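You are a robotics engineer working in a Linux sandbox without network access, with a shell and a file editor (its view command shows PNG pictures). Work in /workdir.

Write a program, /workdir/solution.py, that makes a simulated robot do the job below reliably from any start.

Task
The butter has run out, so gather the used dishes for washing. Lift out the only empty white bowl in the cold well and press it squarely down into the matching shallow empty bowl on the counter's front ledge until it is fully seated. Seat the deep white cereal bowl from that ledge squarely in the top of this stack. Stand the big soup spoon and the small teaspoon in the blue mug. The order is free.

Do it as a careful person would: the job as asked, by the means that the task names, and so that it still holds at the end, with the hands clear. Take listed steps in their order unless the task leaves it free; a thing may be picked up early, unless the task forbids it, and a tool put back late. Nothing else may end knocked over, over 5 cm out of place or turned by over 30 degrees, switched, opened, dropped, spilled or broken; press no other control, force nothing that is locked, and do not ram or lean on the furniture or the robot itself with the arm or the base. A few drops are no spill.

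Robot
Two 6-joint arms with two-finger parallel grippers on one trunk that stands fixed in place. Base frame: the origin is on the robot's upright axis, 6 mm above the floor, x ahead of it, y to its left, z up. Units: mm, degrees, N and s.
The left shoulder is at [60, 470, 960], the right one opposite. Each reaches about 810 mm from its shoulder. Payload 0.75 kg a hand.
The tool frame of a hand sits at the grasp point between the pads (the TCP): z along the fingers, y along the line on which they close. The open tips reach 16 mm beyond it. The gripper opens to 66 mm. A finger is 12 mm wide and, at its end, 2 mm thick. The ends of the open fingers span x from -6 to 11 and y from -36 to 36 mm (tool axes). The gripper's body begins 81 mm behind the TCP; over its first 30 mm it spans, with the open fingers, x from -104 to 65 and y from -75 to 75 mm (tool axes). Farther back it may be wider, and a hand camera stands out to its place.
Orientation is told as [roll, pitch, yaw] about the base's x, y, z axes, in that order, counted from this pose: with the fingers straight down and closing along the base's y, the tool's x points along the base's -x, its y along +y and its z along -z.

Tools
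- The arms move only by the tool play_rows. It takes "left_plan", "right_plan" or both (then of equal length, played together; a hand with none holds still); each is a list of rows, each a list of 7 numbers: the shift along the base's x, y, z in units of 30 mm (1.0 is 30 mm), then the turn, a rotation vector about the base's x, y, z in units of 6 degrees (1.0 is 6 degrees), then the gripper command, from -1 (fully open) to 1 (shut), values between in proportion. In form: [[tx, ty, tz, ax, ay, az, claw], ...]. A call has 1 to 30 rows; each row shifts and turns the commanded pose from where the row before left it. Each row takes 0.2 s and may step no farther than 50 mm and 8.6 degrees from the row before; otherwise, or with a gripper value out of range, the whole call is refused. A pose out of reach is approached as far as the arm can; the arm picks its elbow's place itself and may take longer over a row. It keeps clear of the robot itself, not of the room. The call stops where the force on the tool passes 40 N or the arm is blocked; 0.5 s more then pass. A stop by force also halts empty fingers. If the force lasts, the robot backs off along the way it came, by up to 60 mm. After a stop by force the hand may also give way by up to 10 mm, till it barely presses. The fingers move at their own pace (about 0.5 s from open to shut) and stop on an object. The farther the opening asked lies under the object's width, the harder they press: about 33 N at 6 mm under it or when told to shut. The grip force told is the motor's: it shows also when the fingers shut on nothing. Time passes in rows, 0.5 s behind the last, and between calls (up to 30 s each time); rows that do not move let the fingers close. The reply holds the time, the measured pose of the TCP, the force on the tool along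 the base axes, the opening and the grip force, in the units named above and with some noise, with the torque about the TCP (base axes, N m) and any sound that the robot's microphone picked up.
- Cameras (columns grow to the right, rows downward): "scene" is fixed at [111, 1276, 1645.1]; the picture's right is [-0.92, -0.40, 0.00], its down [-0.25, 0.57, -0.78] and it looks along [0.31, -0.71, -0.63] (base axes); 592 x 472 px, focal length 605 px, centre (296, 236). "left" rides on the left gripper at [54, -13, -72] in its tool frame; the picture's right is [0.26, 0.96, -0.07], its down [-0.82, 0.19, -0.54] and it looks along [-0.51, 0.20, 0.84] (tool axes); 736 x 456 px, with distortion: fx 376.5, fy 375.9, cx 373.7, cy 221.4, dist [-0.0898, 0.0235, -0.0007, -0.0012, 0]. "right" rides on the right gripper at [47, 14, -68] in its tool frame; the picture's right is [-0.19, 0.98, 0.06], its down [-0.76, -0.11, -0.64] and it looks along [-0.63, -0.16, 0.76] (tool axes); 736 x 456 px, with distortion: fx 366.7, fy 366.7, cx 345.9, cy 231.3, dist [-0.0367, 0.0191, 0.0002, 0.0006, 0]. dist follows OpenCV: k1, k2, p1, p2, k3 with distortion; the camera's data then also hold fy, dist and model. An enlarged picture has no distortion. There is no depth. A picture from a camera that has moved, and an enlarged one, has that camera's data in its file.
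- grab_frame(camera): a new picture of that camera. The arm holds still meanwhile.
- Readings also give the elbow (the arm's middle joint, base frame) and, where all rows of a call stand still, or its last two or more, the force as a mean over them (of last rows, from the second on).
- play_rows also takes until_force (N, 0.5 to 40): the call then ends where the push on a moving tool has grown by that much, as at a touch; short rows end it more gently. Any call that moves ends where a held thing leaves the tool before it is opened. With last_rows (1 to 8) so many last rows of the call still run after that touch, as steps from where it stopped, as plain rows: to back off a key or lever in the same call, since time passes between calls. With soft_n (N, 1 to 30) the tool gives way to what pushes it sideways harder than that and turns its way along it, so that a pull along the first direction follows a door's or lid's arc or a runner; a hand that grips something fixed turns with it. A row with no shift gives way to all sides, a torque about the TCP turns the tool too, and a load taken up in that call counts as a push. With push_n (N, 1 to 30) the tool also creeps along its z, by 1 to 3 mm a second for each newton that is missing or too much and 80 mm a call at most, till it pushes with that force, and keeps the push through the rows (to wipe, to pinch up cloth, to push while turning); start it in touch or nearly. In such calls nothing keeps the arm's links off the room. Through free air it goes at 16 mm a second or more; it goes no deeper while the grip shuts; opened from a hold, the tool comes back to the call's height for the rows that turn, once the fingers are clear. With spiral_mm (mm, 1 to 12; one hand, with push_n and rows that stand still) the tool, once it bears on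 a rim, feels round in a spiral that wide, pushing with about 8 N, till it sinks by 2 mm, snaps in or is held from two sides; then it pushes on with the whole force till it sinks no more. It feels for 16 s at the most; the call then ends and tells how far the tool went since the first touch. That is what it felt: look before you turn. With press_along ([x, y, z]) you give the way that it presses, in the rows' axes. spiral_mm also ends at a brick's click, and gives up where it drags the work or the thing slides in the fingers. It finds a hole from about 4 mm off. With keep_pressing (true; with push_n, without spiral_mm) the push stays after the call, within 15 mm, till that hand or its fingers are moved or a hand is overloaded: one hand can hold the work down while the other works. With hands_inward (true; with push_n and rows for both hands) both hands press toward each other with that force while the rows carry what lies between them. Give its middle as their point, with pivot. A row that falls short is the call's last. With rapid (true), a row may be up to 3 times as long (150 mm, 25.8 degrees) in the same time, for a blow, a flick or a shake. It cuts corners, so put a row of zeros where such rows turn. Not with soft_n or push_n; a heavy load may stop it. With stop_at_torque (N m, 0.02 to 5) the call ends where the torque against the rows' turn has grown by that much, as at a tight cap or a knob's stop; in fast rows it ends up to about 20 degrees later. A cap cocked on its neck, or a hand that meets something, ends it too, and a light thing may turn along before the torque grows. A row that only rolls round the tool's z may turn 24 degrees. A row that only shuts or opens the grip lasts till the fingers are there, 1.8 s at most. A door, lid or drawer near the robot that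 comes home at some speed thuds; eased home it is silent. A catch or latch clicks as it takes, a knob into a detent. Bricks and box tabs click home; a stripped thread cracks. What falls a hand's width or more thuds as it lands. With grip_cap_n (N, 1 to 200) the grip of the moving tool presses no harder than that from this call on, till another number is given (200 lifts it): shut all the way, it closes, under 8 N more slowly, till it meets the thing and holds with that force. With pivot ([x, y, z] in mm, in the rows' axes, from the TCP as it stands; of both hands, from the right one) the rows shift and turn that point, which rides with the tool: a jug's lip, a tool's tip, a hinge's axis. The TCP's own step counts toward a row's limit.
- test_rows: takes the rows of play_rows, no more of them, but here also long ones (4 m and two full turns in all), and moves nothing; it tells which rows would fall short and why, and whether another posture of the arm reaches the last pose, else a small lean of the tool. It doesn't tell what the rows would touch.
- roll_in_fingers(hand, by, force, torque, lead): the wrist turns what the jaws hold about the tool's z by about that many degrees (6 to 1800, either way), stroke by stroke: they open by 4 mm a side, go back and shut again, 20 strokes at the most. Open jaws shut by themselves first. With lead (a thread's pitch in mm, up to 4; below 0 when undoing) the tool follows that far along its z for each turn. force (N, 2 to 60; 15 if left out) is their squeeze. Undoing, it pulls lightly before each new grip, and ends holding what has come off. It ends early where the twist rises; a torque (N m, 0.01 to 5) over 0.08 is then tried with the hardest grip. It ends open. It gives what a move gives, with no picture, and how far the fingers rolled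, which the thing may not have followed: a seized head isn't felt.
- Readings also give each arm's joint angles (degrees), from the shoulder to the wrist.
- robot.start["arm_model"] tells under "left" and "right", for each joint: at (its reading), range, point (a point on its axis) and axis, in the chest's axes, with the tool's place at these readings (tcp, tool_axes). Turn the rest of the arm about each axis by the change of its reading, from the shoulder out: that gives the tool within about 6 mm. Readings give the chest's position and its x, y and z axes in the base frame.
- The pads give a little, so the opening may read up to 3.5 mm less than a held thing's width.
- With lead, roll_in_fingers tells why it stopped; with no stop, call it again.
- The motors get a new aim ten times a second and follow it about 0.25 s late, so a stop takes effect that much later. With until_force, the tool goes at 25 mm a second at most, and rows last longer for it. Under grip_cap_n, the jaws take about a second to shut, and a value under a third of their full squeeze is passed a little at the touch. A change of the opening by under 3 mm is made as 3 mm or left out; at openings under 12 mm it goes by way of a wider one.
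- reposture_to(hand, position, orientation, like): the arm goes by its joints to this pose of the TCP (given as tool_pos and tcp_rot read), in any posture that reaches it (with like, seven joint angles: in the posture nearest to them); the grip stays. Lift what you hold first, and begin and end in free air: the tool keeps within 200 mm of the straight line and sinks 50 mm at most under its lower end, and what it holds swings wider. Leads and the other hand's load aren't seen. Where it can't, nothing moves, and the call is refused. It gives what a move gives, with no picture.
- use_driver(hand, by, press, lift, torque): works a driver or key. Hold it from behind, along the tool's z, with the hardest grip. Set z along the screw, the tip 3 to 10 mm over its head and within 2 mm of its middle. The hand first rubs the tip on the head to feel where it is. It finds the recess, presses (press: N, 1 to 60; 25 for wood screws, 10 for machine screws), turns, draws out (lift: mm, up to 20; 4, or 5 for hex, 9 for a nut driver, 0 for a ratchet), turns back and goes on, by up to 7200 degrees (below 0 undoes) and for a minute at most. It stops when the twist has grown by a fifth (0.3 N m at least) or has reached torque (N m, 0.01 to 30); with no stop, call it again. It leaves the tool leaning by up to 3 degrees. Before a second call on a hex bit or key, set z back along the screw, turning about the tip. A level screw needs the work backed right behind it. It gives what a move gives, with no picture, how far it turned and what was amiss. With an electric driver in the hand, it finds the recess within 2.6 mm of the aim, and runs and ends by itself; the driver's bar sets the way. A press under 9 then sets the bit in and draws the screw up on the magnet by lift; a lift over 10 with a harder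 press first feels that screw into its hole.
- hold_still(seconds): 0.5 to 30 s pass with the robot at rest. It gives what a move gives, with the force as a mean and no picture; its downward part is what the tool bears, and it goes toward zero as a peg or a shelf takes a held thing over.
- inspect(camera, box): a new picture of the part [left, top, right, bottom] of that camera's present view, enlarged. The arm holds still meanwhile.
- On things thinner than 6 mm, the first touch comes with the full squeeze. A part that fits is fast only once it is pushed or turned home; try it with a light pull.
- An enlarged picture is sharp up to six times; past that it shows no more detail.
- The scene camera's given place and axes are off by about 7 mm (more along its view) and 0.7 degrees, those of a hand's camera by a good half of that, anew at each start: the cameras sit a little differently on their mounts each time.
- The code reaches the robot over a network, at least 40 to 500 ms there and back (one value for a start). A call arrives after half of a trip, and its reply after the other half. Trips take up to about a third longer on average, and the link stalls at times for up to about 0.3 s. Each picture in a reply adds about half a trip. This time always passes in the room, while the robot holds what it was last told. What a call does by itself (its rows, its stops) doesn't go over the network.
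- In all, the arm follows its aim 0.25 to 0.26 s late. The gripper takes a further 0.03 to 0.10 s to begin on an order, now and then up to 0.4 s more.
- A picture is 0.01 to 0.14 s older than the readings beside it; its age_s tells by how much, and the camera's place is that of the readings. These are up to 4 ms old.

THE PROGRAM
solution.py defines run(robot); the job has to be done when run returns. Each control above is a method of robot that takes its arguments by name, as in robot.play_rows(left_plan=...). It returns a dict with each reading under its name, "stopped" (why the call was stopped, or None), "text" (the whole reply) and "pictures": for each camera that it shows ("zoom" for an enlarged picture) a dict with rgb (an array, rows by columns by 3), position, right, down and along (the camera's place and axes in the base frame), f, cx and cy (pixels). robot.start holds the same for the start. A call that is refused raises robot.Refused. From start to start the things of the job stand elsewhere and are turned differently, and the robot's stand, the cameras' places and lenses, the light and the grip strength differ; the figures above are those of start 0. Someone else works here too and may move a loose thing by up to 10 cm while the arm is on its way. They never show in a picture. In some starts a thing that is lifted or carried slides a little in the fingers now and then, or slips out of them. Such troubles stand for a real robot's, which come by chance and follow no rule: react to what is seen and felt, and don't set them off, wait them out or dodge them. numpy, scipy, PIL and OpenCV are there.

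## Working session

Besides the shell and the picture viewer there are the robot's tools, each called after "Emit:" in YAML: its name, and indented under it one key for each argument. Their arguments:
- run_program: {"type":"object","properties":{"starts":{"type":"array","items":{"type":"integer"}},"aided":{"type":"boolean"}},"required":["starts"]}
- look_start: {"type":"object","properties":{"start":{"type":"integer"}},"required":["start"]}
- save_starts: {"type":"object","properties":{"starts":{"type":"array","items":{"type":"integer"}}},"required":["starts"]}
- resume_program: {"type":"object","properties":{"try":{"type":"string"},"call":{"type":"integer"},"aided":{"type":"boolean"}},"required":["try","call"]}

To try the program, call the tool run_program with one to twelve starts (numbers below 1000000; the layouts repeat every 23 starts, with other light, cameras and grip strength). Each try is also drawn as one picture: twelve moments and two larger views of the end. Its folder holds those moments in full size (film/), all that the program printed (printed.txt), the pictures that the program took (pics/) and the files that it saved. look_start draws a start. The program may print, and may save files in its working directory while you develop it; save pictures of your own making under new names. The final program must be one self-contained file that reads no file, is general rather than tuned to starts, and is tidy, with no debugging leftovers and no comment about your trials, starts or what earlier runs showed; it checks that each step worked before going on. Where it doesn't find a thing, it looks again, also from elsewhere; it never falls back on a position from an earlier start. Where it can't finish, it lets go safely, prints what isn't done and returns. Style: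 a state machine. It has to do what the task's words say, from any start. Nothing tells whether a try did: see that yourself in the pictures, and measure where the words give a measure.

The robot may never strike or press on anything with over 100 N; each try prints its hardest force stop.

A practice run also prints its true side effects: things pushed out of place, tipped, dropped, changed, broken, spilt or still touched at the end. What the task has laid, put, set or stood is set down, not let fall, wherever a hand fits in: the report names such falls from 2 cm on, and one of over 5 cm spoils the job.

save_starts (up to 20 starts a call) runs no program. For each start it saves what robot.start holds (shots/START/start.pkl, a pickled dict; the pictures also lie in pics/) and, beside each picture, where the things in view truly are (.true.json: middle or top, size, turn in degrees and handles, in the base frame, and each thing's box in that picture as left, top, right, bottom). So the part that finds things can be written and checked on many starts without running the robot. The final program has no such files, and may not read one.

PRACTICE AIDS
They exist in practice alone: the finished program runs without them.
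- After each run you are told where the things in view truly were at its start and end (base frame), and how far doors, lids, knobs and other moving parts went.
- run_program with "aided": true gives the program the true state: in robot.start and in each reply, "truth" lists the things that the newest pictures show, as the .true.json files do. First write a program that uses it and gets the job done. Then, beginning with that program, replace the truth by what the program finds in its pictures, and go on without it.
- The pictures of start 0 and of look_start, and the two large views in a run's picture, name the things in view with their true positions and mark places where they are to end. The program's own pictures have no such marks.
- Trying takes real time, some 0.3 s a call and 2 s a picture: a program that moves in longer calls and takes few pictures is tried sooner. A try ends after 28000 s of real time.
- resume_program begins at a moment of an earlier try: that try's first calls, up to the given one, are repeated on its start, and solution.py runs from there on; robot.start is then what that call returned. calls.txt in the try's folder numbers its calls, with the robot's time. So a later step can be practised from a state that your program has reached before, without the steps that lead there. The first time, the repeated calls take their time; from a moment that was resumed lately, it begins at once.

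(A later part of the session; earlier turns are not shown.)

```bash
cd /workdir && cat src_024/a_geometry.py src_024/e_world.py src_024/f_arm.py
```

```text
"""Gather the used dishes: stack the two bowls in the shallow one, stand both spoons in the mug.

`Job`, at the end, is the state machine. After a look round, each thing goes through these states:

    bowl:   find -> take -> carry -> nest -> square -> press
    spoon:  find -> take -> (shift, and find again) -> view -> carry -> stand -> check

A state whose check fails raises `Setback`; `recover` then gets the hand clear and the thing is sought anew.
`Room` finds things by their outlines in the pictures, `Survey` fits their places together with the errors of
the arms and cameras, and `Arm` moves a hand between true poses.

Units are millimetres, degrees and newtons, in the robot's base frame.
"""
import contextlib
import copy
import itertools
from collections import namedtuple

import cv2
import numpy as np
from scipy.interpolate import PchipInterpolator
from scipy.ndimage import gaussian_filter1d
from scipy.spatial.transform import Rotation

# ------------------------------------------------------------------ geometry

UP = np.array([0.0, 0.0, 1.0])
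ZERO = np.zeros(3)
FINGERS_DOWN = np.diag([-1.0, 1.0, -1.0])
SIDES = ("left", "right")


def top_rated(pairs):
    """Of pairs of a rating and a thing, the thing with the highest rating, or None."""
    return max(pairs, key=lambda pair: pair[0], default=(0, None))[1]


def norm(v):
    return np.linalg.norm(v, axis=-1)


def unit(v):
    v = np.asarray(v, float)
    return v / np.maximum(norm(v), 1e-9)[..., None]


def level(v):
    """The horizontal part of a vector."""
    return np.asarray(v, float) * [1, 1, 0]


def heading(degrees):
    a = np.radians(degrees)
    return np.stack([np.cos(a), np.sin(a), np.zeros_like(a)], -1)


def bearing(v):
    return np.degrees(np.arctan2(v[1], v[0]))


def angle_between(a, b):
    return np.degrees(np.arccos(np.clip(unit(a) @ unit(b), -1, 1)))


def turn(vector):
    """Rotation matrix of a rotation vector in degrees."""
    return cv2.Rodrigues(np.radians(np.asarray(vector, float)))[0]


def swing_between(a, b):
    """The rotation vector of the shortest turn from one direction to another."""
    return unit(np.cross(a, b)) * angle_between(a, b)


def turn_vector(matrix):
    return np.degrees(Rotation.from_matrix(matrix).as_rotvec())


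class Pose(namedtuple("Pose", "p R")):
    """A place and three axes (the columns of R)."""

    def apply(self, points):
        return self.p + np.asarray(points, float) @ self.R.T

    def local(self, points):
        return (np.asarray(points, float) - self.p) @ self.R

    def times(self, other):
        return Pose(self.apply(other.p), self.R @ other.R)

    def inverse(self):
        return Pose(-self.p @ self.R, self.R.T)

    def shifted(self, by):
        return Pose(self.p + by, self.R)

    @property
    def tilt(self):
        return angle_between(self.R[:, 2], UP)

    def towards(self, other, share):
        return Pose(self.p + share * (other.p - self.p),
                    turn(share * turn_vector(other.R @ self.R.T)) @ self.R)


def upright(point):
    return Pose(point, np.eye(3))


def swung(pose, pivot, swing):
    """A pose turned about a point by a rotation vector."""
    return Pose(pivot, turn(swing)).times(pose.shifted(-pivot))


class Kinematics:
    """One arm. Joints are counted so that both arms turn the same way."""

    FLANGE = np.array([[0.0, 0, 1], [0, 1, 0], [-1, 0, 0]])
    MOVING = [0, 1, 3, 4, 5, 6]

    def __init__(self, start, side):
        model = start["arm_model"][side]
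        shoulder, elbow, wrist = np.array(model["point"])[[1, 3, 5]]
        self.shoulder = shoulder + start["chest position"]
        self.upper, self.fore = norm(elbow - shoulder), norm(wrist - elbow)
        self.hand = norm(model["tcp"] - wrist)
        mirror = np.sign(model["axis"][0][2])
        self.signs = np.array([mirror, 1, 1, mirror, 1, mirror])
        self.limits = np.array(model["range"])[self.MOVING]
        ahead = np.cross(model["axis"][1], UP)
        lean = np.degrees(np.arctan2((elbow - shoulder) @ ahead, (elbow - shoulder) @ UP))
        self.crank = lean - model["at"][1]

    def joints(self, reading):
        return np.array(reading)[self.MOVING] * self.signs

    def chain(self, q):
        """Tool pose, elbow and wrist at the joint angles q."""
        waist = turn([0, 0, q[0]])
        elbow = self.shoulder + (waist @ turn([0, q[1] + self.crank, 0]))[:, 2] * self.upper
        R = waist @ turn([0, q[1] + q[2] - 90, 0])
        wrist = elbow + R[:, 0] * self.fore
        R = R @ turn([q[3], 0, 0]) @ turn([0, q[4], 0]) @ turn([q[5], 0, 0]) @ self.FLANGE
        return Pose(wrist + R[:, 2] * self.hand, R), elbow, wrist

    def forward(self, q):
        return self.chain(q)[0]

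    def inverse(self, pose):
        """Joint angles, elbow up and wrist bent down; the arm is stretched if it can't reach."""
        wrist = pose.p - pose.R[:, 2] * self.hand - self.shoulder
        span = norm(wrist)

        def corner(near, far):
            cosine = (near ** 2 + span ** 2 - far ** 2) / (2 * near * span)
            return np.degrees(np.arccos(np.clip(cosine, -1, 1)))

        waist, rise = bearing(wrist), 90 - angle_between(wrist, UP)
        shoulder = 90 - rise - corner(self.upper, self.fore) - self.crank
        dip = corner(self.fore, self.upper) - rise
        M = (turn([0, 0, waist]) @ turn([0, dip, 0])).T @ pose.R @ self.FLANGE.T
        hand = np.degrees([np.arctan2(M[1, 0], -M[2, 0]), np.arccos(np.clip(M[0, 0], -1, 1)),
                           np.arctan2(M[0, 1], M[0, 2])])
        return np.array([waist, shoulder, 90 + dip - shoulder, *hand])

    def slack(self, q):
        """Degrees left to the nearest joint stop, the stretched elbow or the straight wrist."""
        return min((q - self.limits[:, 0]).min(), (self.limits[:, 1] - q).min(),
                   q[2] - self.crank - 10, q[4] - 8)


# ------------------------------------------------------------------ what is known of the room

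COUNTER_GUESS = 900.0  # about how high a counter is; the pictures settle it
WELL_GUESS = -135.0  # the same for the well's floor, from the counter's top

Sighting = namedtuple("Sighting", "camera told joints pose place size fit whiten")


class Survey:
    """Places of the vessels and the errors of arms and cameras, fitted together to all sightings."""

    def __init__(self, kinematics):
        self.kinematics = kinematics
        self.value, self.prior, self.sightings = {}, {}, []
        self.add("counter", [COUNTER_GUESS], 25)
        self.add("scene", np.zeros(6), [7, 7, 12, 0.7, 0.7, 0.7])
        for side in SIDES:
            self.add(side, np.zeros(6), [2.5, 2.5, 3.5, 0.35, 0.35, 0.35])
            self.add((side, "joints"), np.zeros(6), 2.5)
            self.add((side, "shoulder"), np.zeros(3), 3)

    def add(self, key, guess, spread):
        self.value[key] = np.array(guess, float)
        self.prior[key] = (self.value[key].copy(), np.broadcast_to(spread, len(guess)).astype(float))

    @property
    def counter(self):
        return self.value["counter"][0]

    def pose_of(self, place):
        """A place is a rim's middle over the counter, and its swing about the two level axes."""
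        return Pose(self.value[place][:3] + UP * self.counter, turn([*self.value[place][3:], 0]))

    def correction(self, side, joints):
        """What takes a pose as read at these joint angles to where it truly is."""
        arm = self.kinematics[side]
        true = arm.forward(joints + self.value[side, "joints"]).shifted(self.value[side, "shoulder"])
        return true.times(arm.forward(joints).inverse())

    def camera_pose(self, shot):
        error = self.value[shot.camera]
        pose = shot.told.times(Pose(error[:3], turn(error[3:])))
        return pose if shot.camera == "scene" else self.correction(shot.camera, shot.joints).times(pose)

    def note(self, picture, fit, place, size):
        """Adds a sighting of the vessel whose place and size are kept under these keys."""
        depth_doubt = (fit.pose.p - picture.pose.p) * picture.pixel_size(fit.pose.p) / 170 / fit.support ** 2
        wobble = np.column_stack([fit.gain * [0.7, 0.7, 0.7, 1, 1], fit.gain[:, :3] @ depth_doubt])
        whiten = np.linalg.inv(np.linalg.cholesky(np.eye(5) + wobble @ wobble.T))
        self.sightings.append(Sighting(picture.camera, picture.told, picture.joints, picture.pose,
                                       place, size, fit, whiten))
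        return self.sightings[-1]

    def difference(self, sighting):
        """Shift and tilt from a vessel as sighted to where it is held to be."""
        camera, then, fit = self.camera_pose(sighting), sighting.pose, sighting.fit
        vessel = camera.inverse().times(self.pose_of(sighting.place))
        shift = then.apply(vessel.p / (1 + self.value[sighting.size] / 100)) - fit.pose.p
        lean = np.degrees(then.R @ vessel.R[:, 2] - fit.pose.R[:, 2])
        return np.array([*shift, -lean[1], lean[0]])

    def misfit(self, sighting):
        return sighting.whiten @ (sighting.fit.gain @ self.difference(sighting) - sighting.fit.rest)

    def solve(self):
        """Refits all values, giving less and less weight to sightings that disagree."""
        ends = np.cumsum([len(v) for v in self.value.values()])
        slots = {key: np.arange(end - len(v), end) for (key, v), end in zip(self.value.items(), ends)}
        guess, spread = (np.concatenate(part) for part in zip(*self.prior.values()))
        for tolerance in np.geomspace(12, 4, 3):
            normal = np.diag(spread ** -2)
            pull = normal @ (np.concatenate(list(self.value.values())) - guess)
            for sighting in self.sightings:
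                keys = [key for key in ("counter", sighting.place, sighting.size, sighting.camera,
                                        (sighting.camera, "joints"), (sighting.camera, "shoulder"))
                        if key in self.value]
                misfit, slopes = self.misfit(sighting), []
                for key in keys:
                    for k in range(len(self.value[key])):
                        self.value[key][k] += 1e-3
                        slopes.append((self.misfit(sighting) - misfit) * 1e3)
                        self.value[key][k] -= 1e-3
                slopes, at = np.array(slopes), np.concatenate([slots[key] for key in keys])
                weight = 1 / (1 + misfit @ misfit / tolerance ** 2)
                normal[np.ix_(at, at)] += weight * slopes @ slopes.T
                pull[at] += weight * slopes @ misfit
            change = np.linalg.solve(normal, pull)
            for key, at in slots.items():
                self.value[key] -= change[at]


class Dish:
    """A bowl or the mug. Each time it comes to stand somewhere, its place is estimated anew."""

    def __init__(self, survey, name, shape, foot=0.0):
        self.survey, self.name, self.shape = survey, name, shape
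        self.place, self.known, self.fallen = (name, 0), False, False
        survey.add(name, [0], 1.0)
        self.expect(upright(ZERO), foot + shape.height, 1.0)

    def expect(self, pose, height, spread):
        """Takes the rim to be about there, `height` over the counter give or take `spread`, and level.

        For a fallen dish, neither its height nor its tilt is taken for granted.
        """
        swing = swing_between(UP, pose.R[:, 2]) * self.fallen
        spreads = (20, 8, 8) if self.fallen else (spread, 0.01, 0.01)
        self.survey.add(self.place, [*pose.p[:2], height, *swing[:2]], [100, 100, *spreads])

    def put(self, pose, height, spread):
        """Starts on a new place."""
        self.place, self.known = (self.name, self.place[1] + 1), True
        self.expect(pose, height, spread)

    @property
    def height(self):
        return self.survey.value[self.place][2]

    @property
    def pose(self):
        return self.survey.pose_of(self.place)

    @property
    def rim(self):
        return self.pose.p

    @property
    def hull(self):
        return self.pose.apply(self.shape.skin)

    def note(self, picture, fit):
        return self.survey.note(picture, fit, self.place, self.name)


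class Spoon:
    """A spoon; its pose is None while it isn't known where it is."""

    def __init__(self, name, shape):
        self.name, self.shape, self.pose, self.in_mug = name, shape, None, False
        self.backdrop = None  # a picture of the mug without it
        self.missed_at = []
        self.hunches = []  # ratings and poses of what looked a little like it in the last search

    @property
    def hull(self):
        return self.pose.apply(self.shape.outline + 4 * self.shape.normals)

    @property
    def rod(self):
        return Rod(*self.pose.apply([self.shape.handle_point(0), self.shape.tip]), 2 if self.in_mug else 12)


class Drum(namedtuple("Drum", "top radius")):
    """An upright cylinder from `top` downward."""

    def distance(self, points):
        out, above = norm(level(points - self.top)) - self.radius, points[..., 2] - self.top[2]
        return np.where((out > 0) & (above > 0), np.hypot(out, above), np.maximum(out, above))


class Rod(namedtuple("Rod", "start end radius")):
    def distance(self, points):
        span = self.end - self.start
        share = np.clip((points - self.start) @ span / (span @ span), 0, 1)
        return norm(points - self.start - share[..., None] * span) - self.radius


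class Counter(namedtuple("Counter", "edge inward")):
    """The top with its well: a point on the well's near edge, and the way across that edge."""

    LEDGE_DEPTH = 290
    WELL_SIDE = 300

    @property
    def along(self):
        return np.cross(UP, self.inward)

    @property
    def tiles(self):
        """Squares that cover the ledge along the well."""
        tile = np.array([[2, 0], [2, 40], [-150, 0], [-150, 40]])
        return [self.edge + (tile + [0, y]) @ [self.inward, self.along] for y in range(-240, 240, 40)]

    def beyond_edge(self, points):
        return (points - self.edge) @ self.inward

    def over_well(self, points):
        return np.minimum(self.beyond_edge(points), self.WELL_SIDE - np.abs((points - self.edge) @ self.along))

    def bears(self, points):
        """Whether the top lies under these points, give or take a little."""
        return (self.over_well(points) < 15) & (self.beyond_edge(points) > -self.LEDGE_DEPTH - 25)

    def distance(self, points):
        inside, above = self.over_well(points), points[..., 2] - self.edge[2]
        return np.where(inside > 0, np.hypot(inside, np.maximum(above, 0)), np.maximum(above, inside))


# ------------------------------------------------------------------ one arm

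FULL_GAP = 66.0
TIP = 16.0
NO_LOAD = np.zeros((0, 3))


class Setback(Exception):
    """A step did not work out. If a thing has gone missing, `place` is where it was last."""

    def __init__(self, why, place=None):
        super().__init__(why)
        self.place = place


def balls(xs, ys, zs, radius):
    return [[*point, radius] for point in itertools.product(xs, ys, zs)]


def placed(some_balls, pose):
    return np.column_stack([pose.apply(some_balls[:, :3]), some_balls[:, 3]])


# Balls (x, y, z, radius) that fill the gripper without its fingers: rail, plate, motor and bracket.
GRIPPER = np.array(balls([-6, 6], np.linspace(-65, 65, 9), [-87], 13) + balls([-25, 25], [-15, 15], [-95], 9)
                   + balls([-28, -3], [0], [-114], 21) + balls([-58], [0], [-122], 16)
                   + balls([-97], [-10, 10], [-112], 17) + balls([-78], [-10, 10], [-120], 16))
# The same for the link behind it, which does not roll with the tool.
WRIST = np.array(balls([0], [-14, 14], [-150, -175, -200], 20) + balls([-24], [0], [-150], 21))


class Arm:
    """Moves one arm between true poses. `obstacles(side)` gives what is in its way, by name."""

    def __init__(self, robot, side, survey, obstacles):
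        self.robot, self.side, self.survey, self.obstacles = robot, side, survey, obstacles
        self.kinematics = survey.kinematics[side]
        self.opening = FULL_GAP
        self.lead = np.zeros(6)  # which way each motor is pulling against its friction, from -1 to 1
        self.load = NO_LOAD  # points all over what the fingers hold, in the tool frame
        self.stopped = None  # why the last move was cut short; the next one is then slower
        self.read(robot.start)
        lens = Picture(robot.start["pictures"][side], side, self.told, self.told_joints, FULL_GAP)
        self.mount = self.told.inverse().times(lens.told)
        self.gripper = np.vstack([GRIPPER, [*self.mount.apply([0, 0, -9]), 13]])

    def read(self, reply):
        turned = Rotation.from_euler("xyz", reply[f"{self.side}_tcp_rot"], degrees=True).as_matrix()
        self.told = Pose(np.array(reply[f"{self.side}_tool_pos"], float), turned @ FINGERS_DOWN)
        self.told_joints = self.kinematics.joints(reply[f"{self.side}_joint angles"])
        self.force = np.array(reply[f"{self.side}_force"], float)
        self.gap = reply[f"{self.side}_finger_gap"]

    @property
    def pose(self):
        return self.survey.correction(self.side, self.told_joints).times(self.told)

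    @property
    def lowest(self):
        """The height of the lowest point of the fingertips and their load."""
        return self.pose.apply([UP * TIP, *self.load])[:, 2].min()

    def joints_at(self, pose):
        """The joint readings at which the tool truly has this pose."""
        errors = self.survey.value
        return self.kinematics.inverse(pose.shifted(-errors[self.side, "shoulder"])) - errors[self.side, "joints"]

    def pose_at(self, joints):
        return self.survey.correction(self.side, joints).times(self.kinematics.forward(joints))

    def slack(self, *poses):
        return min(self.kinematics.slack(self.joints_at(pose)) for pose in poses)

    def bearing_to(self, point):
        return bearing(point - self.kinematics.shoulder)

    def distance_to(self, point):
        return norm(level(point - self.kinematics.shoulder))

    def body(self, pose):
        """Balls that fill the gripper, the wrist and the forearm."""
        _, elbow, wrist = self.kinematics.chain(self.kinematics.inverse(pose))
        hinge = unit(np.cross(wrist - elbow, pose.R[:, 2]))
        frame = Pose(pose.p, np.column_stack([np.cross(hinge, pose.R[:, 2]), hinge, pose.R[:, 2]]))
        forearm = np.column_stack([np.linspace(elbow, wrist, 13)[:-1], np.full(12, 27)])
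        return np.vstack([placed(self.gripper, pose), placed(WRIST, frame), forearm])

    def clearance(self, poses, obstacles, gap=None, touching=()):
        """Least distance to the obstacles, for each pose. Fingers and load may meet those in `touching`."""
        fingers = finger_sections(self.gap if gap is None else gap, 7).reshape(-1, 3)
        held = np.pad(np.vstack([fingers, self.load]), ((0, 0), (0, 1)))
        parts = np.array([np.vstack([placed(held, pose), self.body(pose)]) for pose in poses])
        least = np.full(len(poses), np.inf)
        for name, thing in obstacles.items():
            gaps = thing.distance(parts[..., :3]) - parts[..., 3]
            least = np.minimum(least, gaps[:, len(held) if name in touching else 0:].min(1))
        return least

    def aim(self, joints):
        """The pose to command so that the soft joints come to rest at these readings."""
        reach = self.distance_to(self.kinematics.chain(joints)[2]) / 600
        sag = np.array([0, 2.0 * reach - 0.3, 0.3, 0, 0, 0])
        friction = np.array([0.12, 0.4 + 0.6 * reach, 0.3, 0.2, 0.2, 0.2])
        return self.kinematics.forward(joints + self.lead * friction - sag)

    def send(self, steps, **options):
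        """Plays rows of shifts and turns. Returns why it stopped, or None."""
        rows = [[*map(float, np.divide(step, [30, 30, 30, 6, 6, 6])), 1 - 2 * self.opening / FULL_GAP]
                for step in steps]
        for first in range(0, len(rows), 30):
            reply = self.robot.play_rows(**{f"{self.side}_plan": rows[first:first + 30]}, **options)
            self.read(reply)
            self.stopped = reply["stopped"]
            if self.stopped:
                self.lead = np.array([0, 1, 1, 0, 0, 0])
            if len(self.load) and self.gap < 0.8:
                lost, self.load = self.pose.apply(self.load), NO_LOAD
                raise Setback(f"the {self.side} hand has lost its hold", lost[lost[:, 2].argmin()])
            if self.stopped:
                break
        return self.stopped

    def play(self, poses, rest=0, **options):
        """Goes through these poses, then stands for `rest` rows. Returns why it stopped, or None."""
        steps, joints = [], self.kinematics.inverse(self.told)
        before = self.aim(joints)
        for wanted in map(self.joints_at, poses):
            self.lead = np.clip(self.lead + (wanted - joints) / 0.3, -1, 1)
            pose = self.aim(wanted)
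            shift, spin = pose.p - before.p, turn_vector(pose.R @ before.R.T)
            count = int(max(norm(shift) / 45, norm(spin) / 8, abs(wanted[2] - joints[2]) / 7)) + 1
            count *= 3 if self.stopped else 1
            steps += [np.append(shift, spin) / count] * count
            joints, before = wanted, pose
        return self.send(steps + [np.zeros(6)] * rest, **options)

    def grip(self, opening):
        self.opening = opening
        self.play([], rest=3)

    def line(self, goal, step):
        """Goes straight to a pose, by `step` a row. Returns why it stopped, or None."""
        start = self.pose
        count = int(max(norm(goal.p - start.p), 4 * norm(turn_vector(goal.R @ start.R.T))) / step) + 1
        return self.play([start.towards(goal, (k + 1) / count) for k in range(count)])

    def lower(self, goal, heights):
        """Comes down over a pose in stages. If something holds the tool up, it eases off and returns False."""
        for height in heights:
            pushed = 0
            for _ in range(2):
                stopped = self.line(self.raised(goal, height), 20)
                short = self.pose.p[2] - goal.p[2] - height
                if short < 0.1 * height + 5:
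                    break
                pushed = 0 if stopped else pushed + short
            else:
                self.send([[0, 0, pushed / 4, 0, 0, 0]] * 4)
                return False
        return True

    def ease_down(self, height):
        """Sinks to a height in steps too short to overshoot it, unless something bears the tool before."""
        for _ in range(int(self.pose.p[2] - height + 25) // 2):
            if self.pose.p[2] > height + 1:
                self.send([[0, 0, -2, 0, 0, 0]])

    def press(self, force, seconds):
        """Creeps straight down until the tool bears on something with that force."""
        return self.play([], rest=round(seconds / 0.2), push_n=force, press_along=[0, 0, -1])

    def lift(self, heights):
        """Rises in stages. Returns how far it got."""
        start = self.pose
        for height in heights:
            for _ in range(4):
                if not self.line(self.raised(start, height), 12):
                    break
        return self.pose.p[2] - start.p[2]

    def let_go(self, wider, back, up=0):
        """Opens the fingers a little and draws them back along themselves."""
        self.load = NO_LOAD
        self.grip(min(self.gap + wider, FULL_GAP))
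        self.line(self.pose.shifted(UP * up - self.pose.R[:, 2] * back), 6)

    def set_down(self, goal):
        """Lowers the load from right over a pose until something bears it, and lets go."""
        self.lower(goal, [*np.arange(25, self.pose.p[2] - goal.p[2] - 10, 30)[::-1], 12, 6])
        self.press(3, 1.6)
        self.let_go(16, 40)

    def route(self, goal, margin):
        """Poses on the lowest way to goal that keeps `margin` from things, or None."""
        start, obstacles = self.pose, self.obstacles(self.side)
        first, last = self.joints_at(start), self.joints_at(goal)
        count = int(max(np.abs(last - first).max() / 6, norm(goal.p - start.p) / 22)) + 2
        shares = np.linspace(0, 1, count)
        swing = [self.pose_at(first + share * (last - first)) for share in shares]
        straight = [Pose(start.p + share * (goal.p - start.p), pose.R) for share, pose in zip(shares, swing)]
        at_ends = np.minimum(self.clearance([start, goal], obstacles) - 5, margin)
        for lift, way in itertools.product((0, 20, 45, 75, 110, 160, 220), (straight, swing)):
            ramp = np.arange(0, lift, 20)
            poses = ([self.raised(start, by) for by in ramp] + [self.raised(pose, lift) for pose in way]
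                     + [self.raised(goal, by) for by in ramp[::-1]])
            joints = np.array([self.joints_at(pose) for pose in poses])
            gained = 3 * (len(ramp) + np.arange(count))
            across = np.clip(np.minimum(at_ends[0] + gained, at_ends[1] + gained[::-1]), 5, margin)
            wanted = np.concatenate([np.full(len(ramp), at_ends[0]), across, np.full(len(ramp), at_ends[1])])
            if (self.slack(*poses) > min(self.slack(start, goal), 3) - 2
                    and np.abs(np.diff(joints, axis=0)).max() < 25
                    and (self.clearance(poses, obstacles) >= wanted).all()):
                return poses[1:]
        return None

    def raised(self, pose, by):
        """A pose that much higher, with the fingers tipped outward if the arm needs that to get there."""
        across, wanted = heading(self.bearing_to(pose.p) - 90), min(self.slack(pose), 3)
        for tip in range(0, 50, 2):
            higher = Pose(pose.p + UP * by, turn(across * tip) @ pose.R)
            if self.slack(higher) >= wanted - 1e-6:
                break
        return higher

    def aside(self, sight):
        """A pose near the present one in which the arm and its load are out of a line of sight."""
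        pose, obstacles = self.pose, self.obstacles(self.side)
        inward = -heading(self.bearing_to(pose.p))
        poses = [swung(self.raised(pose.shifted(inward * back), up), self.kinematics.shoulder, UP * swing)
                 for back, up, swing in itertools.product((0, 60, 120), (20, 70), range(-24, 25, 6))]
        poses = [p for p in poses if self.slack(p) > 3 and self.clearance([p], obstacles)[0] > 20]
        return max(poses + [pose], key=lambda p: min(self.clearance([p], {"": sight})[0], 110) - norm(p.p - pose.p) / 9)

    def view_of(self, target, distance, yaw=0.0, outward=10.0, leftward=0.0, margin=45.0):
        """The safe pose nearest to the one asked for that has target in the clear part of the picture."""
        obstacles, facing = self.obstacles(self.side), turn([0, 0, self.bearing_to(target)])
        above_fingers = FINGERS_DOWN @ self.mount.R @ [0, -0.25, 1]
        aim = turn(swing_between(above_fingers, -UP)) @ FINGERS_DOWN
        changes = np.array(list(itertools.product((0, -35, 35, 70, 120), (0, -25, 25, -50, 50, -90, 90),
                                                  range(-30, 51, 10), (0, -15, 15))))
        for change in changes[np.argsort(norm(changes / [40, 25, 10, 15]))]:
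            far, spin, out, left = change + [distance, yaw, outward, leftward]
            sight = facing @ turn([left, -out, 0])
            R = sight @ turn([0, 0, spin]) @ aim
            pose = Pose(target + sight[:, 2] * far - R @ self.mount.p, R)
            if self.slack(pose) > 7 and self.clearance([pose], obstacles)[0] > margin:
                return pose
        raise Setback(f"the {self.side} camera can't be brought over there")

    def travel(self, goal, margin=30.0):
        """Goes round things to a pose. The joints' friction alone can stop it, so it goes on while it gains."""
        stops = []
        while len(stops) < 12 and sum(norm(stop - self.pose.p) < 6 for stop in stops) < 3:
            poses = self.route(goal, margin) or self.route(goal, margin / 2)
            if not poses:
                raise Setback(f"no clear way for the {self.side} arm")
            if not self.play(poses, rest=1):
                return
            stops.append(self.pose.p)
        raise Setback(f"the {self.side} arm is stopped on its way")
```

```bash
cd /workdir && cat src_024/g_room.py src_024/h_plans.py
```

```text
# ------------------------------------------------------------------ looking round

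def well_edge(pictures, middle, inward):
    """The well's near edge, where the dark ledge ends: a point on it and the way across."""
    angle, distance = bearing(inward), 130.0
    shades = [np.log(blur(picture.rgb.mean(2), 1.0) + 10) for picture in pictures]
    for angles, distances, step in ((np.arange(-45, 46, 1.5), np.arange(-70, 100, 3.0), 5.0),
                                    (np.arange(-2, 2.1, 0.25), np.arange(-6, 6.1, 0.5), 1.2)):
        ways = heading(angle + angles)[:, None, None]
        feet = middle - ways * (distance + distances)[:, None, None]
        lines = feet + np.cross(UP, ways) * np.arange(-250, 251, 10.0)[:, None]
        score, count = 0, 1
        for picture, shade in zip(pictures, shades):
            before, beyond = lines - ways * step, lines + ways * step
            seen = picture.sees(before) & picture.sees(beyond) & (((feet - picture.pose.p) * ways).sum(-1) > 0)
            rise = np.clip(picture.sample(shade, beyond) - picture.sample(shade, before), -1.5, 1.5)
            score, count = score + (rise * seen).sum(2), count + seen.sum(2)
        best = np.unravel_index(score.argmax(), score.shape)
        if score[best] < 0.3 * count[best] + 5:
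            raise Setback("the well's edge is not seen")
        angle, distance = angle + angles[best[0]], distance + distances[best[1]]
    return middle - heading(angle) * distance, heading(angle)


def mug_handle(pictures, mug):
    """The way the mug's handle points: where it is blue beside the mug in all pictures."""
    bend = np.radians(np.arange(-60, 61, 20))[:, None, None]
    points = mug.rim + AROUND * (MUG.radius + 4 + 27 * np.cos(bend)) + UP * (29 * np.sin(bend) - 42)
    blue, count = 0, 3
    for picture in pictures:
        seen = picture.without([mug.hull]).sees(points)
        blue += (np.clip(blueness(picture.sample(blur(picture.rgb, 1.0), points)), -0.05, 0.15) * seen).sum(0)
        count += seen.sum(0)
    return AROUND[gaussian_filter1d(blue / count, 2, mode="wrap").argmax()]


class Room:
    """Takes the pictures and keeps track of where things are."""

    def __init__(self, robot):
        self.robot = robot
        self.survey = Survey({side: Kinematics(robot.start, side) for side in SIDES})
        self.arms = {side: Arm(robot, side, self.survey, self.obstacles) for side in SIDES}
        self.scene = Picture(robot.start["pictures"]["scene"], "scene")
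        self.base = Dish(self.survey, "shallow bowl", SHALLOW)
        self.cereal = Dish(self.survey, "cereal bowl", DEEP)
        self.butter = Dish(self.survey, "butter bowl", SHALLOW, WELL_GUESS)
        self.mug = Dish(self.survey, "blue mug", MUG)
        self.dishes = [self.base, self.cereal, self.butter, self.mug]
        self.spoons = [Spoon("teaspoon", TEASPOON), Spoon("soup spoon", SOUP_SPOON)]
        self.stack = self.base
        self.counter, self.handle, self.others, self.calibrated = None, None, {}, []

    @property
    def known(self):
        return [dish for dish in self.dishes if dish.known]

    @property
    def on_ledge(self):
        return [dish for dish in self.known if dish.height > 0]

    def on_counter(self, point):
        return level(point) + UP * self.survey.counter

    def things(self):
        """The shapes of the loose things, by name."""
        things = {dish.name: Drum(dish.rim, dish.shape.radius) for dish in self.known}
        things.update({spoon.name: spoon.rod for spoon in self.spoons if spoon.pose})
        if self.mug.known and self.handle is not None:
            for down in (22, 45, 66):
                root = self.mug.rim - UP * down + self.handle * (MUG.radius + 12)
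                things["handle", down] = Rod(root, root + self.handle * 13, 15)
        return {**things, **self.others}

    def obstacles(self, side=None):
        """The things and the counter and, for the arm on one side, the other arm."""
        obstacles = {**self.things(), "counter": self.counter or Drum(self.on_counter(UP), 5000)}
        for other in self.arms.values():
            if side and other.side != side:
                _, elbow, wrist = other.kinematics.chain(other.told_joints)
                obstacles.update(arm=Rod(elbow, wrist, 50), hand=Rod(wrist, other.told.apply([0, 0, -80]), 120))
        return obstacles

    def shoot(self, camera, box=None):
        """A new picture, in which what the robot itself hides counts as not seen."""
        if box:
            data = self.robot.inspect(camera=camera, box=box)["pictures"]["zoom"]
        else:
            data = self.robot.grab_frame(camera=camera)["pictures"][camera]
        arm = self.arms.get(camera)
        picture = Picture(data, camera, arm.told, arm.told_joints, arm.gap) if arm else Picture(data, camera)
        picture.pose = self.survey.camera_pose(picture)
        if camera == "scene":
            for arm in self.arms.values():
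                picture.hide_balls(arm.body(arm.pose) + [0, 0, 0, 5])
                for finger in arm.pose.apply(finger_sections(arm.gap, 4)):
                    picture.hide(np.vstack(finger))
        return picture

    def zoom(self, point, half):
        """An enlarged picture of the scene camera's, `half` to each side of a point."""
        self.scene.pose = self.survey.camera_pose(self.scene)
        reach = np.minimum(half / self.scene.pixel_size(point) / self.scene.size[1], 0.49) * self.scene.size
        middle = np.clip(self.scene.project(point), reach, self.scene.size - reach)
        return self.shoot("scene", [int(v) for v in (*(middle - reach), *(middle + reach))])

    def look(self, arm, target, distance, *angles):
        if not len(arm.load):
            arm.opening = FULL_GAP
        arm.travel(arm.view_of(target, distance, *angles))
        return self.shoot(arm.side)

    def park(self, *arms):
        for arm in arms:
            rest = Pose(arm.kinematics.shoulder + [240, 0, 200], FINGERS_DOWN)
            if norm(arm.pose.p - rest.p) > 25:
                arm.travel(rest, 50)

    def use(self, arm):
        """Makes an arm ready for work, with the other one out of its way."""
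        self.park(*(other for other in self.arms.values() if other is not arm))
        if self.calibrated and arm not in self.calibrated:
            self.calibrate(arm)
        return arm

    def nearest_arm(self, *points):
        return min(self.arms.values(),
                   key=lambda arm: max(map(arm.distance_to, points)) - 150 * (arm in self.calibrated))

    def sweep(self, targets):
        """Yields a hand's picture of each of these places that can be viewed, and the place."""
        for target in targets:
            arm = self.nearest_arm(target)
            if arm.distance_to(target) < 850:
                yield self.look(self.use(arm), target, 330), target

    def is_free(self, rim, dish):
        """Whether no other dish is known to be where this one would have its rim."""
        share = 0.25 if dish.fallen else 0.8
        return all(norm(level(rim - other.rim)) > share * (dish.shape.radius + other.shape.radius)
                   or abs(rim[2] - other.rim[2]) > 90 for other in self.known if other is not dish)

    def spot_dishes(self, picture, centre, half, dishes):
        """Searches a picture for those of the dishes whose places aren't known."""
        for dish in dishes:
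            if dish.known:
                continue
            if self.stack.known and picture.camera == "scene":
                centre, half = self.stack.rim, 520
            at = self.on_counter(centre) + UP * dish.height
            if dish is self.mug:
                fits = filter(None, [mug_in(picture, at, half)])
            elif dish.height < 0:
                fits = [fit for score, fit in bowls_in(picture, [SHALLOW], at, half)
                        if score > 0.25 and is_empty(picture, SHALLOW, fit.pose)
                        and self.is_free(picture.onto(fit.pose.p, at[2] + 145), dish)]
            else:
                fits = [fit for score, fit in bowls_in(picture, [SHALLOW, DEEP], at, half) if score > 0.42]
            for fit in fits:
                if not dish.known and self.is_free(fit.pose.p, dish):
                    dish.put(fit.pose, dish.height, 2 if dish is self.mug else 15)
                    dish.note(picture, fit)
        self.survey.solve()
        return all(dish.known for dish in dishes)

    def seek_dishes(self, dishes):
        """Searches for dishes with the scene camera, and then with the hands' from place to place."""
        ahead = np.array([500.0, 0, 0])
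        if self.spot_dishes(self.shoot("scene"), ahead, 1000, dishes):
            return
        places = [self.on_counter(arm.kinematics.shoulder + heading(way) * far)
                  for arm in self.arms.values() for way in (-40, 0, 40) for far in (400, 600)]
        near = self.known[0].rim if self.known else ahead
        for picture, place in self.sweep(sorted(places, key=lambda place: norm(place - near))):
            if self.spot_dishes(picture, place, 350, dishes):
                return
        raise Setback("not found: " + ", ".join(dish.name for dish in dishes if not dish.known))

    def unhidden(self, dish, picture):
        """The picture without the parts in which the ledge or a nearer dish hides this one."""
        eye = picture.pose.p
        hulls = [other.hull for other in self.on_ledge if norm(other.rim - eye) < norm(dish.rim - eye)]
        return picture.without(hulls + (self.counter.tiles if self.counter and dish.height < 0 else []))

    def sight(self, dish, picture, reach, rise, least):
        """How a picture shows a dish that is within `reach` of its known place, or None."""
        picture, swing = self.unhidden(dish, picture), turn_vector(dish.pose.R)
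        if picture.sees(dish.pose.apply(AROUND * dish.shape.radius)).mean() < least - reach / 300:
            return None
        rise, tilt = (30, 5) if dish.fallen else (rise, 2)
        for score, pose in ring_candidates(picture, dish.shape, dish.rim, reach, rise, 3, swing):
            fit = fit_vessel(picture, dish.shape, pose, shift=(60, 60, rise), tilt=tilt)
            if not (fit and fit.seen > least and self.is_free(fit.pose.p, dish)
                    and abs(fit.pose.p[2] - dish.rim[2]) < 2 * rise + 10):
                continue
            if dish is self.mug and norm(pose.p - dish.rim) > 45 and wall_blueness(picture, pose.p) < 0.03:
                continue
            clarity = fit.support + score / fit.seen
            if dish.height > 0 and clarity > (0.95 if picture.apart(fit.pose.p, dish.rim) < 6 else 1.12):
                return fit
            if dish.height < 0 and clarity > 0.85 and is_empty(picture, dish.shape, fit.pose):
                return fit
        return None

    def observe(self, picture, dishes, reach=115.0, rise=10.0, least=0.4):
        """Learns from a picture where these dishes stand. Returns those that it shows."""
        fits = {dish: self.sight(dish, picture, reach, rise, least) for dish in dishes}
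        notes = {dish: dish.note(picture, fit) for dish, fit in fits.items() if fit}
        self.survey.solve()
        for dish, sighting in notes.items():
            dish.known = True
            if picture.apart(dish.rim, dish.rim - self.survey.difference(sighting)[:3]) > 5:
                self.survey.sightings = [s for s in self.survey.sightings if s is not sighting]
                dish.put(sighting.fit.pose, dish.height, 2)
                dish.note(picture, sighting.fit)
                self.survey.solve()
                if dish is self.mug and self.handle is not None:
                    self.handle = mug_handle([picture], dish)
        picture.pose = self.survey.camera_pose(picture)
        return list(notes)

    def locate(self, dish, arm):
        """Finds a dish afresh: about where it was, else wherever it is."""
        for view in ((300, 0, 10, 0), (330, 60, 10, 15), (300, -60, 20, -10)):
            if dish in self.observe(self.look(arm, dish.rim, *view), self.known):
                return
            if not self.observe(self.zoom(dish.rim, 220), [dish], 160):
                break
        self.park(arm)
        if not self.observe(self.zoom(dish.rim, 220), [dish], 160):
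            dish.known = False
            self.seek_dishes([dish])
            self.observe(self.look(arm, dish.rim, 300), self.known)

    def find_again(self, dish, arm):
        """Finds a dish that a laden arm hides, and brings the arm back if the dish is where it was."""
        pose, rim = arm.pose, dish.rim
        arm.travel(arm.aside(self.sight_line(rim)), 20)
        if not self.observe(self.zoom(rim, 220), [dish], 160):
            raise Setback(f"the {dish.name} is not seen")
        if norm(dish.rim - rim) < 15:
            arm.travel(pose, 20)

    def seek_fallen(self, bowl, lost):
        """Searches between a bowl's old place and where it was lost. Returns whether it lies outside the stack."""
        lost = self.on_counter(lost)
        self.park(*self.arms.values())
        middle = (lost + self.on_counter(bowl.rim)) / 2
        places = [bowl.rim + UP * 15, lost + UP * 75, middle - UP * 70, self.stack.rim + UP * 15]
        views = itertools.chain(((self.zoom(place, 240), place) for place in places), self.sweep(places))
        for picture, place in views:
            self.observe(picture, self.on_ledge, 45)
            for fit in fallen_bowls_in(picture, bowl.shape, place, 160):
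                rim = fit.pose.p
                if all(picture.apart(rim, dish.rim) > 35 for dish in self.known):
                    bowl.fallen = True
                    bowl.put(fit.pose, rim[2] - self.survey.counter, 20)
                    bowl.note(picture, fit)
                    self.observe(self.zoom(rim, 130), [bowl], 30)
                    return True
        return False

    def sight_line(self, point):
        return Rod(point, self.scene.pose.p, 0)

    def stands_still(self, dish, picture):
        """Whether a picture shows enough of a dish's outline just where it is known to be."""
        fit = fit_vessel(self.unhidden(dish, picture), dish.shape, dish.pose, 7, (3, 3, 2), 0.5)
        return bool(fit) and fit.support > 0.6 and norm(fit.pose.p - dish.rim) < 8

    def calibrate(self, arm):
        """Looks at the ledge from several sides, which shows the errors of the arm's readings."""
        dishes = sorted(self.on_ledge, key=lambda dish: abs(arm.distance_to(dish.rim) - 450))
        dishes = dishes[:1] + [dish for dish in dishes[1:] if arm.distance_to(dish.rim) < 750]
        pictures, sightings = [], 0
        for k, view in enumerate(((330, 0, 15, 0), (300, 65, 0, 20), (270, 110, 30, 0),
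                                  (280, -10, -5, -22), (270, -75, 25, -10), (250, 0, 35, 15))):
            with contextlib.suppress(Setback):
                pictures.append(self.look(arm, dishes[k % len(dishes)].rim, *view))
                sightings += len(self.observe(pictures[-1], self.on_ledge, 115, 30 if sightings < 4 else 10))
< truncated lines 281-365 >
...ns those that it shows."""
        others = [spoon for spoon in self.spoons if spoon.pose and spoon not in spoons]
        picture = picture.without([thing.hull for thing in self.on_ledge + others])
        rated = [(fit.quality - 0.05 * sum(norm(fit.pose.p - place) < 15 for place in spoon.missed_at), fit.pose, spoon)
                 for spoon in spoons
                 for fit in spoons_in(picture, spoon.shape, self.on_counter(centre), half, self.counter.bears)]
        found = []
        for quality, pose, spoon in sorted(rated, key=lambda entry: -entry[0]):
            if quality > 0.24 and spoon not in found and all(other.rod.distance(pose.p) > 5 for other in found):
                spoon.hunches.append((quality, pose))
                if quality > least:
                    spoon.pose, spoon.in_mug = pose, False
                    found.append(spoon)
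        return found

    def seek_spoons(self, wanted, near=None):
        """Searches for a spoon round a place and then all along the ledge; notes the other one on the way."""
        counter = self.counter
        middle = self.on_counter(self.mug.rim - counter.inward * counter.beyond_edge(self.mug.rim))
        away = counter.along * np.sign((self.mug.rim - self.stack.rim) @ counter.along)
        axes = np.array([away, -counter.inward * counter.LEDGE_DEPTH])
        first = [] if near is None else self.on_counter(near) + [(0, 0), (-90, 0.15), (90, -0.15)] @ axes
        zooms = ((self.zoom(place, 190), place) for place in middle + [(-20, 0.6), (220, 0.5)] @ axes)
        places = middle + [(280, 0.7), (60, 0.75), (-150, 0.75), (190, 0.3), (0, 0.2), (420, 0.4), (200, -0.2),
                           (-320, 0.7), (-250, 0.2), (-520, 0.5)] @ axes
        wanted.hunches = []
        for picture, place in itertools.chain(self.sweep(first), zooms, self.sweep(places)):
            self.observe(picture, self.on_ledge)
            missing = [spoon for spoon in self.spoons if not spoon.pose and spoon is not wanted]
            if wanted in self.spot_spoons(picture, place, 180, [wanted, *missing]):
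                return True
        return False

    def locate_spoon(self, spoon, arm):
        """Finds a spoon afresh from close by, first with its length across the picture."""
        place = spoon.pose.p
        across = (bearing(spoon.pose.R[:, 0]) - arm.bearing_to(place)) % 180 - 90
        for view in ((280, 0.7 * across), (310, 0, 25)):
            picture = self.look(arm, place, *view)
            self.observe(picture, self.on_ledge)
            if self.spot_spoons(picture, place, 25, [spoon], 0.35) or self.spot_spoons(picture, place, 130, [spoon]):
                return
        spoon.missed_at.append(place)
        spoon.pose = None
        raise Setback(f"the {spoon.name} is not where it was", place)

    def free_side_of_mug(self):
        """The way from the mug's middle that leads away from a spoon standing in it."""
        return sum((unit(level(spoon.pose.R[:, 2])) for spoon in self.spoons if spoon.in_mug), ZERO)

    def mug_picture(self):
        """The mug and what stands in it, with no arm and no arm's shadow near."""
        self.park(*self.arms.values())
        return self.zoom(self.mug.rim + UP * 10, 140)

    def sight_in_mug(self, spoon):
        """Whether a spoon's handle is seen to stick out of the mug; notes which way it leans."""
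        picture = self.mug_picture()
        if not self.observe(picture, [self.mug]):
            return False
        poses = [standing_poses(spoon.shape, self.mug, -slid * way, gap, [way])[0]
                 for way in heading(bearing(-spoon.pose.R[:, 2]) + np.arange(-120, 121, 3.0))
                 for slid in range(-10, 31, 5) for gap in (-8, -2)]
        pose = risen_handle(picture, spoon.backdrop, spoon.shape, poses)
        spoon.pose = pose or spoon.pose
        return bool(pose)

    def sight_handle(self, spoon, picture):
        """Corrects a spoon's place sideways from a close picture. Returns whether its handle is there."""
        fit = max((fit_spoon(picture, spoon.shape, spoon.pose.shifted(spoon.pose.R[:, 1] * aside))
                   for aside in (-10, -5, 0, 5, 10)), key=lambda fit: fit.handle)
        if fit.handle < 0.3:
            return False
        point = spoon.shape.handle_point(HANDLE_SHARE * spoon.shape.length)
        spoon.pose = spoon.pose.shifted(spoon.pose.R[:, 1] * spoon.pose.local(fit.pose.apply(point))[1])
        return True


# ------------------------------------------------------------------ choosing grasps

RIM_GAP, HANDLE_GAP = 40.0, 34.0
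HANDLE_SHARE = 0.29  # where a spoon is pinched, as a share of its length from the handle's end
MUG_DEPTH, MUG_BORE = 88.0, 35.0
OVER_MUG = MUG_DEPTH + 22

# `pose` is the tool's; `held` is the thing's pose in the tool frame once the fingers have squared it up.
Grasp = namedtuple("Grasp", "score clearance pose held")


def rim_pinch(dish, flip, azimuth, steeper, pitch, skew):
    """The tool's pose to pinch a bowl's wall, and how it then holds the bowl.

    The pads are `steeper` than the wall and `skew` to the rim, and the fingers are pitched in their plane.
    """
    out, around = heading(azimuth), heading(azimuth + 90)
    wall = turn(around * dish.shape.slant)
    closing = flip * wall @ out
    fingers = turn(closing * pitch) @ wall @ -UP
    square = np.column_stack([np.cross(closing, fingers), closing, fingers])
    R = turn(wall @ UP * skew) @ turn(-around * steeper) @ square
    lip = out * (dish.shape.radius - 2)
    past = dish.shape.bite / np.cos(np.radians(pitch)) ** 0.5 - TIP
    return dish.pose.times(Pose(lip + R[:, 2] * past, R)), Pose(lip + fingers * past, square).inverse()


def bowl_grasp(arm, dish):
    """The best way for this arm to pinch a bowl: clear of things, and as square to the wall as can be."""
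    obstacles = arm.obstacles(arm.side)

    def rated(flip, angles):
        pose, held = rim_pinch(dish, flip, *angles)
        slack = arm.slack(pose)
        if slack < 0.5:
            return Grasp(-1000 - arm.distance_to(pose.apply([0, 0, -200])), -1000, pose, held)
        clearance = arm.clearance([pose, arm.raised(pose, 50)], obstacles, RIM_GAP, [dish.name, "food"]).min()
        score = 30 * np.tanh(clearance / 16) + min(clearance, 0) + min(slack, 12) / 4
        return Grasp(score - np.abs(angles) @ [0, 0.25, 0.1, 0.2], clearance, pose, held)

    seeds = [(flip, np.array(angles, float)) for flip, *angles in itertools.product(
        (1, -1), range(0, 360, 15), (0, 25), range(-45, 46, 15), (0,))]
    seeds.sort(key=lambda seed: -rated(*seed).score)
    chance, results = np.random.default_rng(0), []
    for flip, angles in seeds[:5]:
        best = rated(flip, angles)
        for spread in np.geomspace(9, 1, 220):
            tried = np.clip(angles + chance.normal(0, spread, 4), [-720, -10, -50, -25], [720, 45, 50, 25])
            grasp = rated(flip, tried)
            if grasp.score > best.score:
                best, angles = grasp, tried
        results.append(best)
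    return max(results, key=lambda grasp: grasp.score)


def handiest(room, arm, held, places, dish, above, least=3.0):
    """Of these poses for a held thing in a dish, the best to come down to from `above` higher, with its score.

    It is the better, the less the arm hides the dish from the scene camera.
    """
    obstacles, sight, best = room.obstacles(arm.side), {"sight": room.sight_line(dish.rim)}, (-np.inf, None)
    touching = [dish.name, "counter", *(spoon.name for spoon in room.spoons if spoon.in_mug and dish is room.mug)]
    for place in places:
        pose = place.times(held.inverse())
        way = [pose.shifted(UP * by) for by in (0, above / 2, above)]
        slack = arm.slack(*way)
        clearance = arm.clearance(way, obstacles, 20, touching).min() if slack > least else 0
        if clearance > 4:
            score = (min(clearance, 30) + min(slack, 25) - np.abs(arm.joints_at(pose) - arm.told_joints).max() / 15
                     + min(arm.clearance(way[1:], sight, 20, sight).min() - 45, 0) / 4)
            best = max(best, (score, place), key=lambda entry: entry[0])
    return best


def placing_pose(room, arm, held, places, dish, above):
    place = handiest(room, arm, held, places, dish, above)[1]
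    if not place:
        raise Setback(f"the {arm.side} arm has no room at the {dish.name}")
    return place


def all_round(point):
    return [Pose(point, turn([0, 0, yaw])) for yaw in range(0, 360, 10)]


def handle_pinch(shape, flip, pitch, roll, share):
    """The tool's pose in a lying spoon's frame: tips on the counter, fingers pitched towards the head."""
    fingers, closing = turn([roll, 0, 0]) @ turn([0, -pitch, 0]) @ -UP, turn([roll, 0, 0]) @ [0, flip, 0]
    R = np.column_stack([np.cross(closing, fingers), closing, fingers])
    heel = [FINGER[0, 2] if flip * pitch > 0 else FINGER[0, 1], 0, TIP]
    return Pose(np.array([(share - 0.5) * shape.length, 0, 0]) - R @ heel, R)


def standing_poses(shape, mug, aside=ZERO, gap=6.0, ways=AROUND[::4]):
    """Poses of a spoon on the mug's floor, `aside` from its middle, with its back `gap` from the rim."""
    poses = []
    for way in ways:
        lean = np.degrees(np.arctan2(MUG_BORE - gap - aside @ way - shape.tip[2], MUG_DEPTH))
        R = turn([0, 0, bearing(-way)]) @ turn([0, 90 - lean, 0])
        poses.append(Pose(mug.rim - UP * MUG_DEPTH + aside - R @ shape.tip, R))
    return poses


def pose_in_mug(room, arm, shape, held):
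    """The pose in which to stand a held spoon: as clear of the rim and of the other spoon as the arm can reach."""
    for aside, gap in ((8, 6), (6, 2), (0, 0)):
        places = standing_poses(shape, room.mug, aside * room.free_side_of_mug(), gap)
        place = handiest(room, arm, held, places, room.mug, OVER_MUG)[1]
        if place:
            return place
    raise Setback(f"the {arm.side} arm has no room at the mug")


def showing_poses(room, arm, tool):
    """Two poses near this one in which the scene camera sees a hanging spoon from beside the hand."""
    sight, inward = unit(level(tool.p - room.scene.pose.p)), -heading(arm.bearing_to(tool.p))
    across, obstacles, rated = unit(inward - sight * (inward @ sight)), room.obstacles(arm.side), [(-1, [tool, tool])]
    for yaw, back in itertools.product(range(-90, 91, 10), (0, 50, 100)):
        pose = swung(tool, tool.p, UP * yaw).shifted(inward * back)
        poses = [pose.shifted(55 * across), pose]
        slack = arm.slack(*poses)
        if slack > 5 and arm.clearance(poses, obstacles).min() > 20:
            side_on = min(abs(pose.R[:, 1] @ sight), 0.85)
            rated.append((side_on - abs(yaw) / 300 - back / 1000 + min(slack, 20) / 150, poses))
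    return top_rated(rated)


def clear_of_rim(tool, mug):
    """The tool's pose, raised if its fingers would come down on the mug's rim."""
    points = tool.apply(finger_sections(20, 60).reshape(-1, 3)) - mug.rim
    over_wall = np.abs(norm(level(points)) - (MUG.radius + MUG_BORE) / 2) < 6
    return tool.shifted(UP * np.max(3 - points[over_wall, 2], initial=0))


def standing_pinches(room, arm, shape):
    """The pinches with which an arm can stand a spoon in the mug, each with its merit."""
    pinches = []
    for flip, pitch in itertools.product((1, -1), (34, 28, 20, 10, 1)):
        pinch = handle_pinch(shape, flip, pitch, 0, HANDLE_SHARE - 0.04 * (pitch < 15))
        score, place = handiest(room, arm, pinch.inverse(), standing_poses(shape, room.mug), room.mug, OVER_MUG, 13)
        if place:
            pinches.append((pinch, score / 2 - abs(pitch - 26) / 3))
    return pinches


def shifting_pinches(shape):
    """The pinches that are good enough to lay a spoon elsewhere, each with its merit."""
    return [(handle_pinch(shape, flip, pitch, roll, share), -abs(roll) / 2 - abs(pitch) / 8 - 20 * abs(share - 0.45))
            for flip, pitch, roll, share in itertools.product(
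                (1, -1), range(-39, 42, 10), (0, -10, 10, -20, 20, -32, 32), (0.55, 0.42, 0.3, 0.12))
            if HANDLE_GAP / 2 * np.sin(np.radians(abs(roll))) < shape.handle_point(share * shape.length)[2] - 1]


def spoon_grasp(arm, pose, pinches, obstacles, least):
    """The best of these pinches for a spoon lying in this pose that keeps `least` from things, or None."""
    grasps = []
    for pinch, merit in pinches:
        tool = pose.times(pinch)
        slack = arm.slack(tool)
        if slack > 4:
            clearance = arm.clearance([tool, arm.raised(tool, 45)], obstacles, HANDLE_GAP, ["counter"]).min()
            if clearance > least:
                score = merit + 25 * np.tanh(clearance / 15) + min(slack, 12)
                grasps.append(Grasp(score, clearance, tool, pinch.inverse()))
    return max(grasps, key=lambda grasp: grasp.score, default=None)


def free_spots(room, spoon):
    """Yields poses in which a spoon would lie clear of all else on the ledge, the nearest first."""
    things = [thing for name, thing in room.things().items() if name != spoon.name]
    spots = [Pose(point, turn([0, 0, yaw]) @ spoon.pose.R) for yaw in range(-150, 181, 30)
             for point in plane_grid(room.on_counter(room.mug.rim), 320, 40).reshape(-1, 3)]
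    for spot in sorted(spots, key=lambda s: norm(s.p - spoon.pose.p) + angle_between(s.R[:, 0], spoon.pose.R[:, 0])):
        outline = spot.apply(spoon.shape.outline[::4])
        depth = -room.counter.beyond_edge(outline)
        if (30 < depth.min() and depth.max() < room.counter.LEDGE_DEPTH - 30
                and all(thing.distance(outline).min() > 30 for thing in things)):
            yield spot


def spoon_plan(room, spoon, present=None):
    """Which arm takes a spoon and how, and where it lays it if it can't go to the mug at once."""
    arms = list(room.arms.values())
    obstacles = {name: thing for name, thing in room.obstacles().items() if name != spoon.name}
    pinches = {arm: standing_pinches(room, arm, spoon.shape) for arm in arms}

    def ranked(grasps):
        return sorted(((arm, grasp) for arm, grasp in zip(arms, grasps) if grasp),
                      key=lambda pair: -pair[1].score - 12 * (pair[0] in room.calibrated) - 60 * (pair[0] is present))

    for arm, grasp in ranked(spoon_grasp(arm, spoon.pose, pinches[arm], obstacles, 12) for arm in arms):
        return arm, grasp, None
    rough = shifting_pinches(spoon.shape)
    for arm, grasp in ranked(spoon_grasp(arm, spoon.pose, rough, obstacles, 2) for arm in arms):
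        for spot in free_spots(room, spoon):
            if (spoon_grasp(arm, spot, [(grasp.held.inverse(), 0)], obstacles, 15)
                    and any(all(spoon_grasp(taker, spot.shifted(off), pinches[taker], obstacles, 15)
                                for off in 15 * AROUND[::30]) for taker in {arm, *room.calibrated})):
                return arm, grasp, spot
    raise Setback(f"the {spoon.name} can't be taken where it lies")
```

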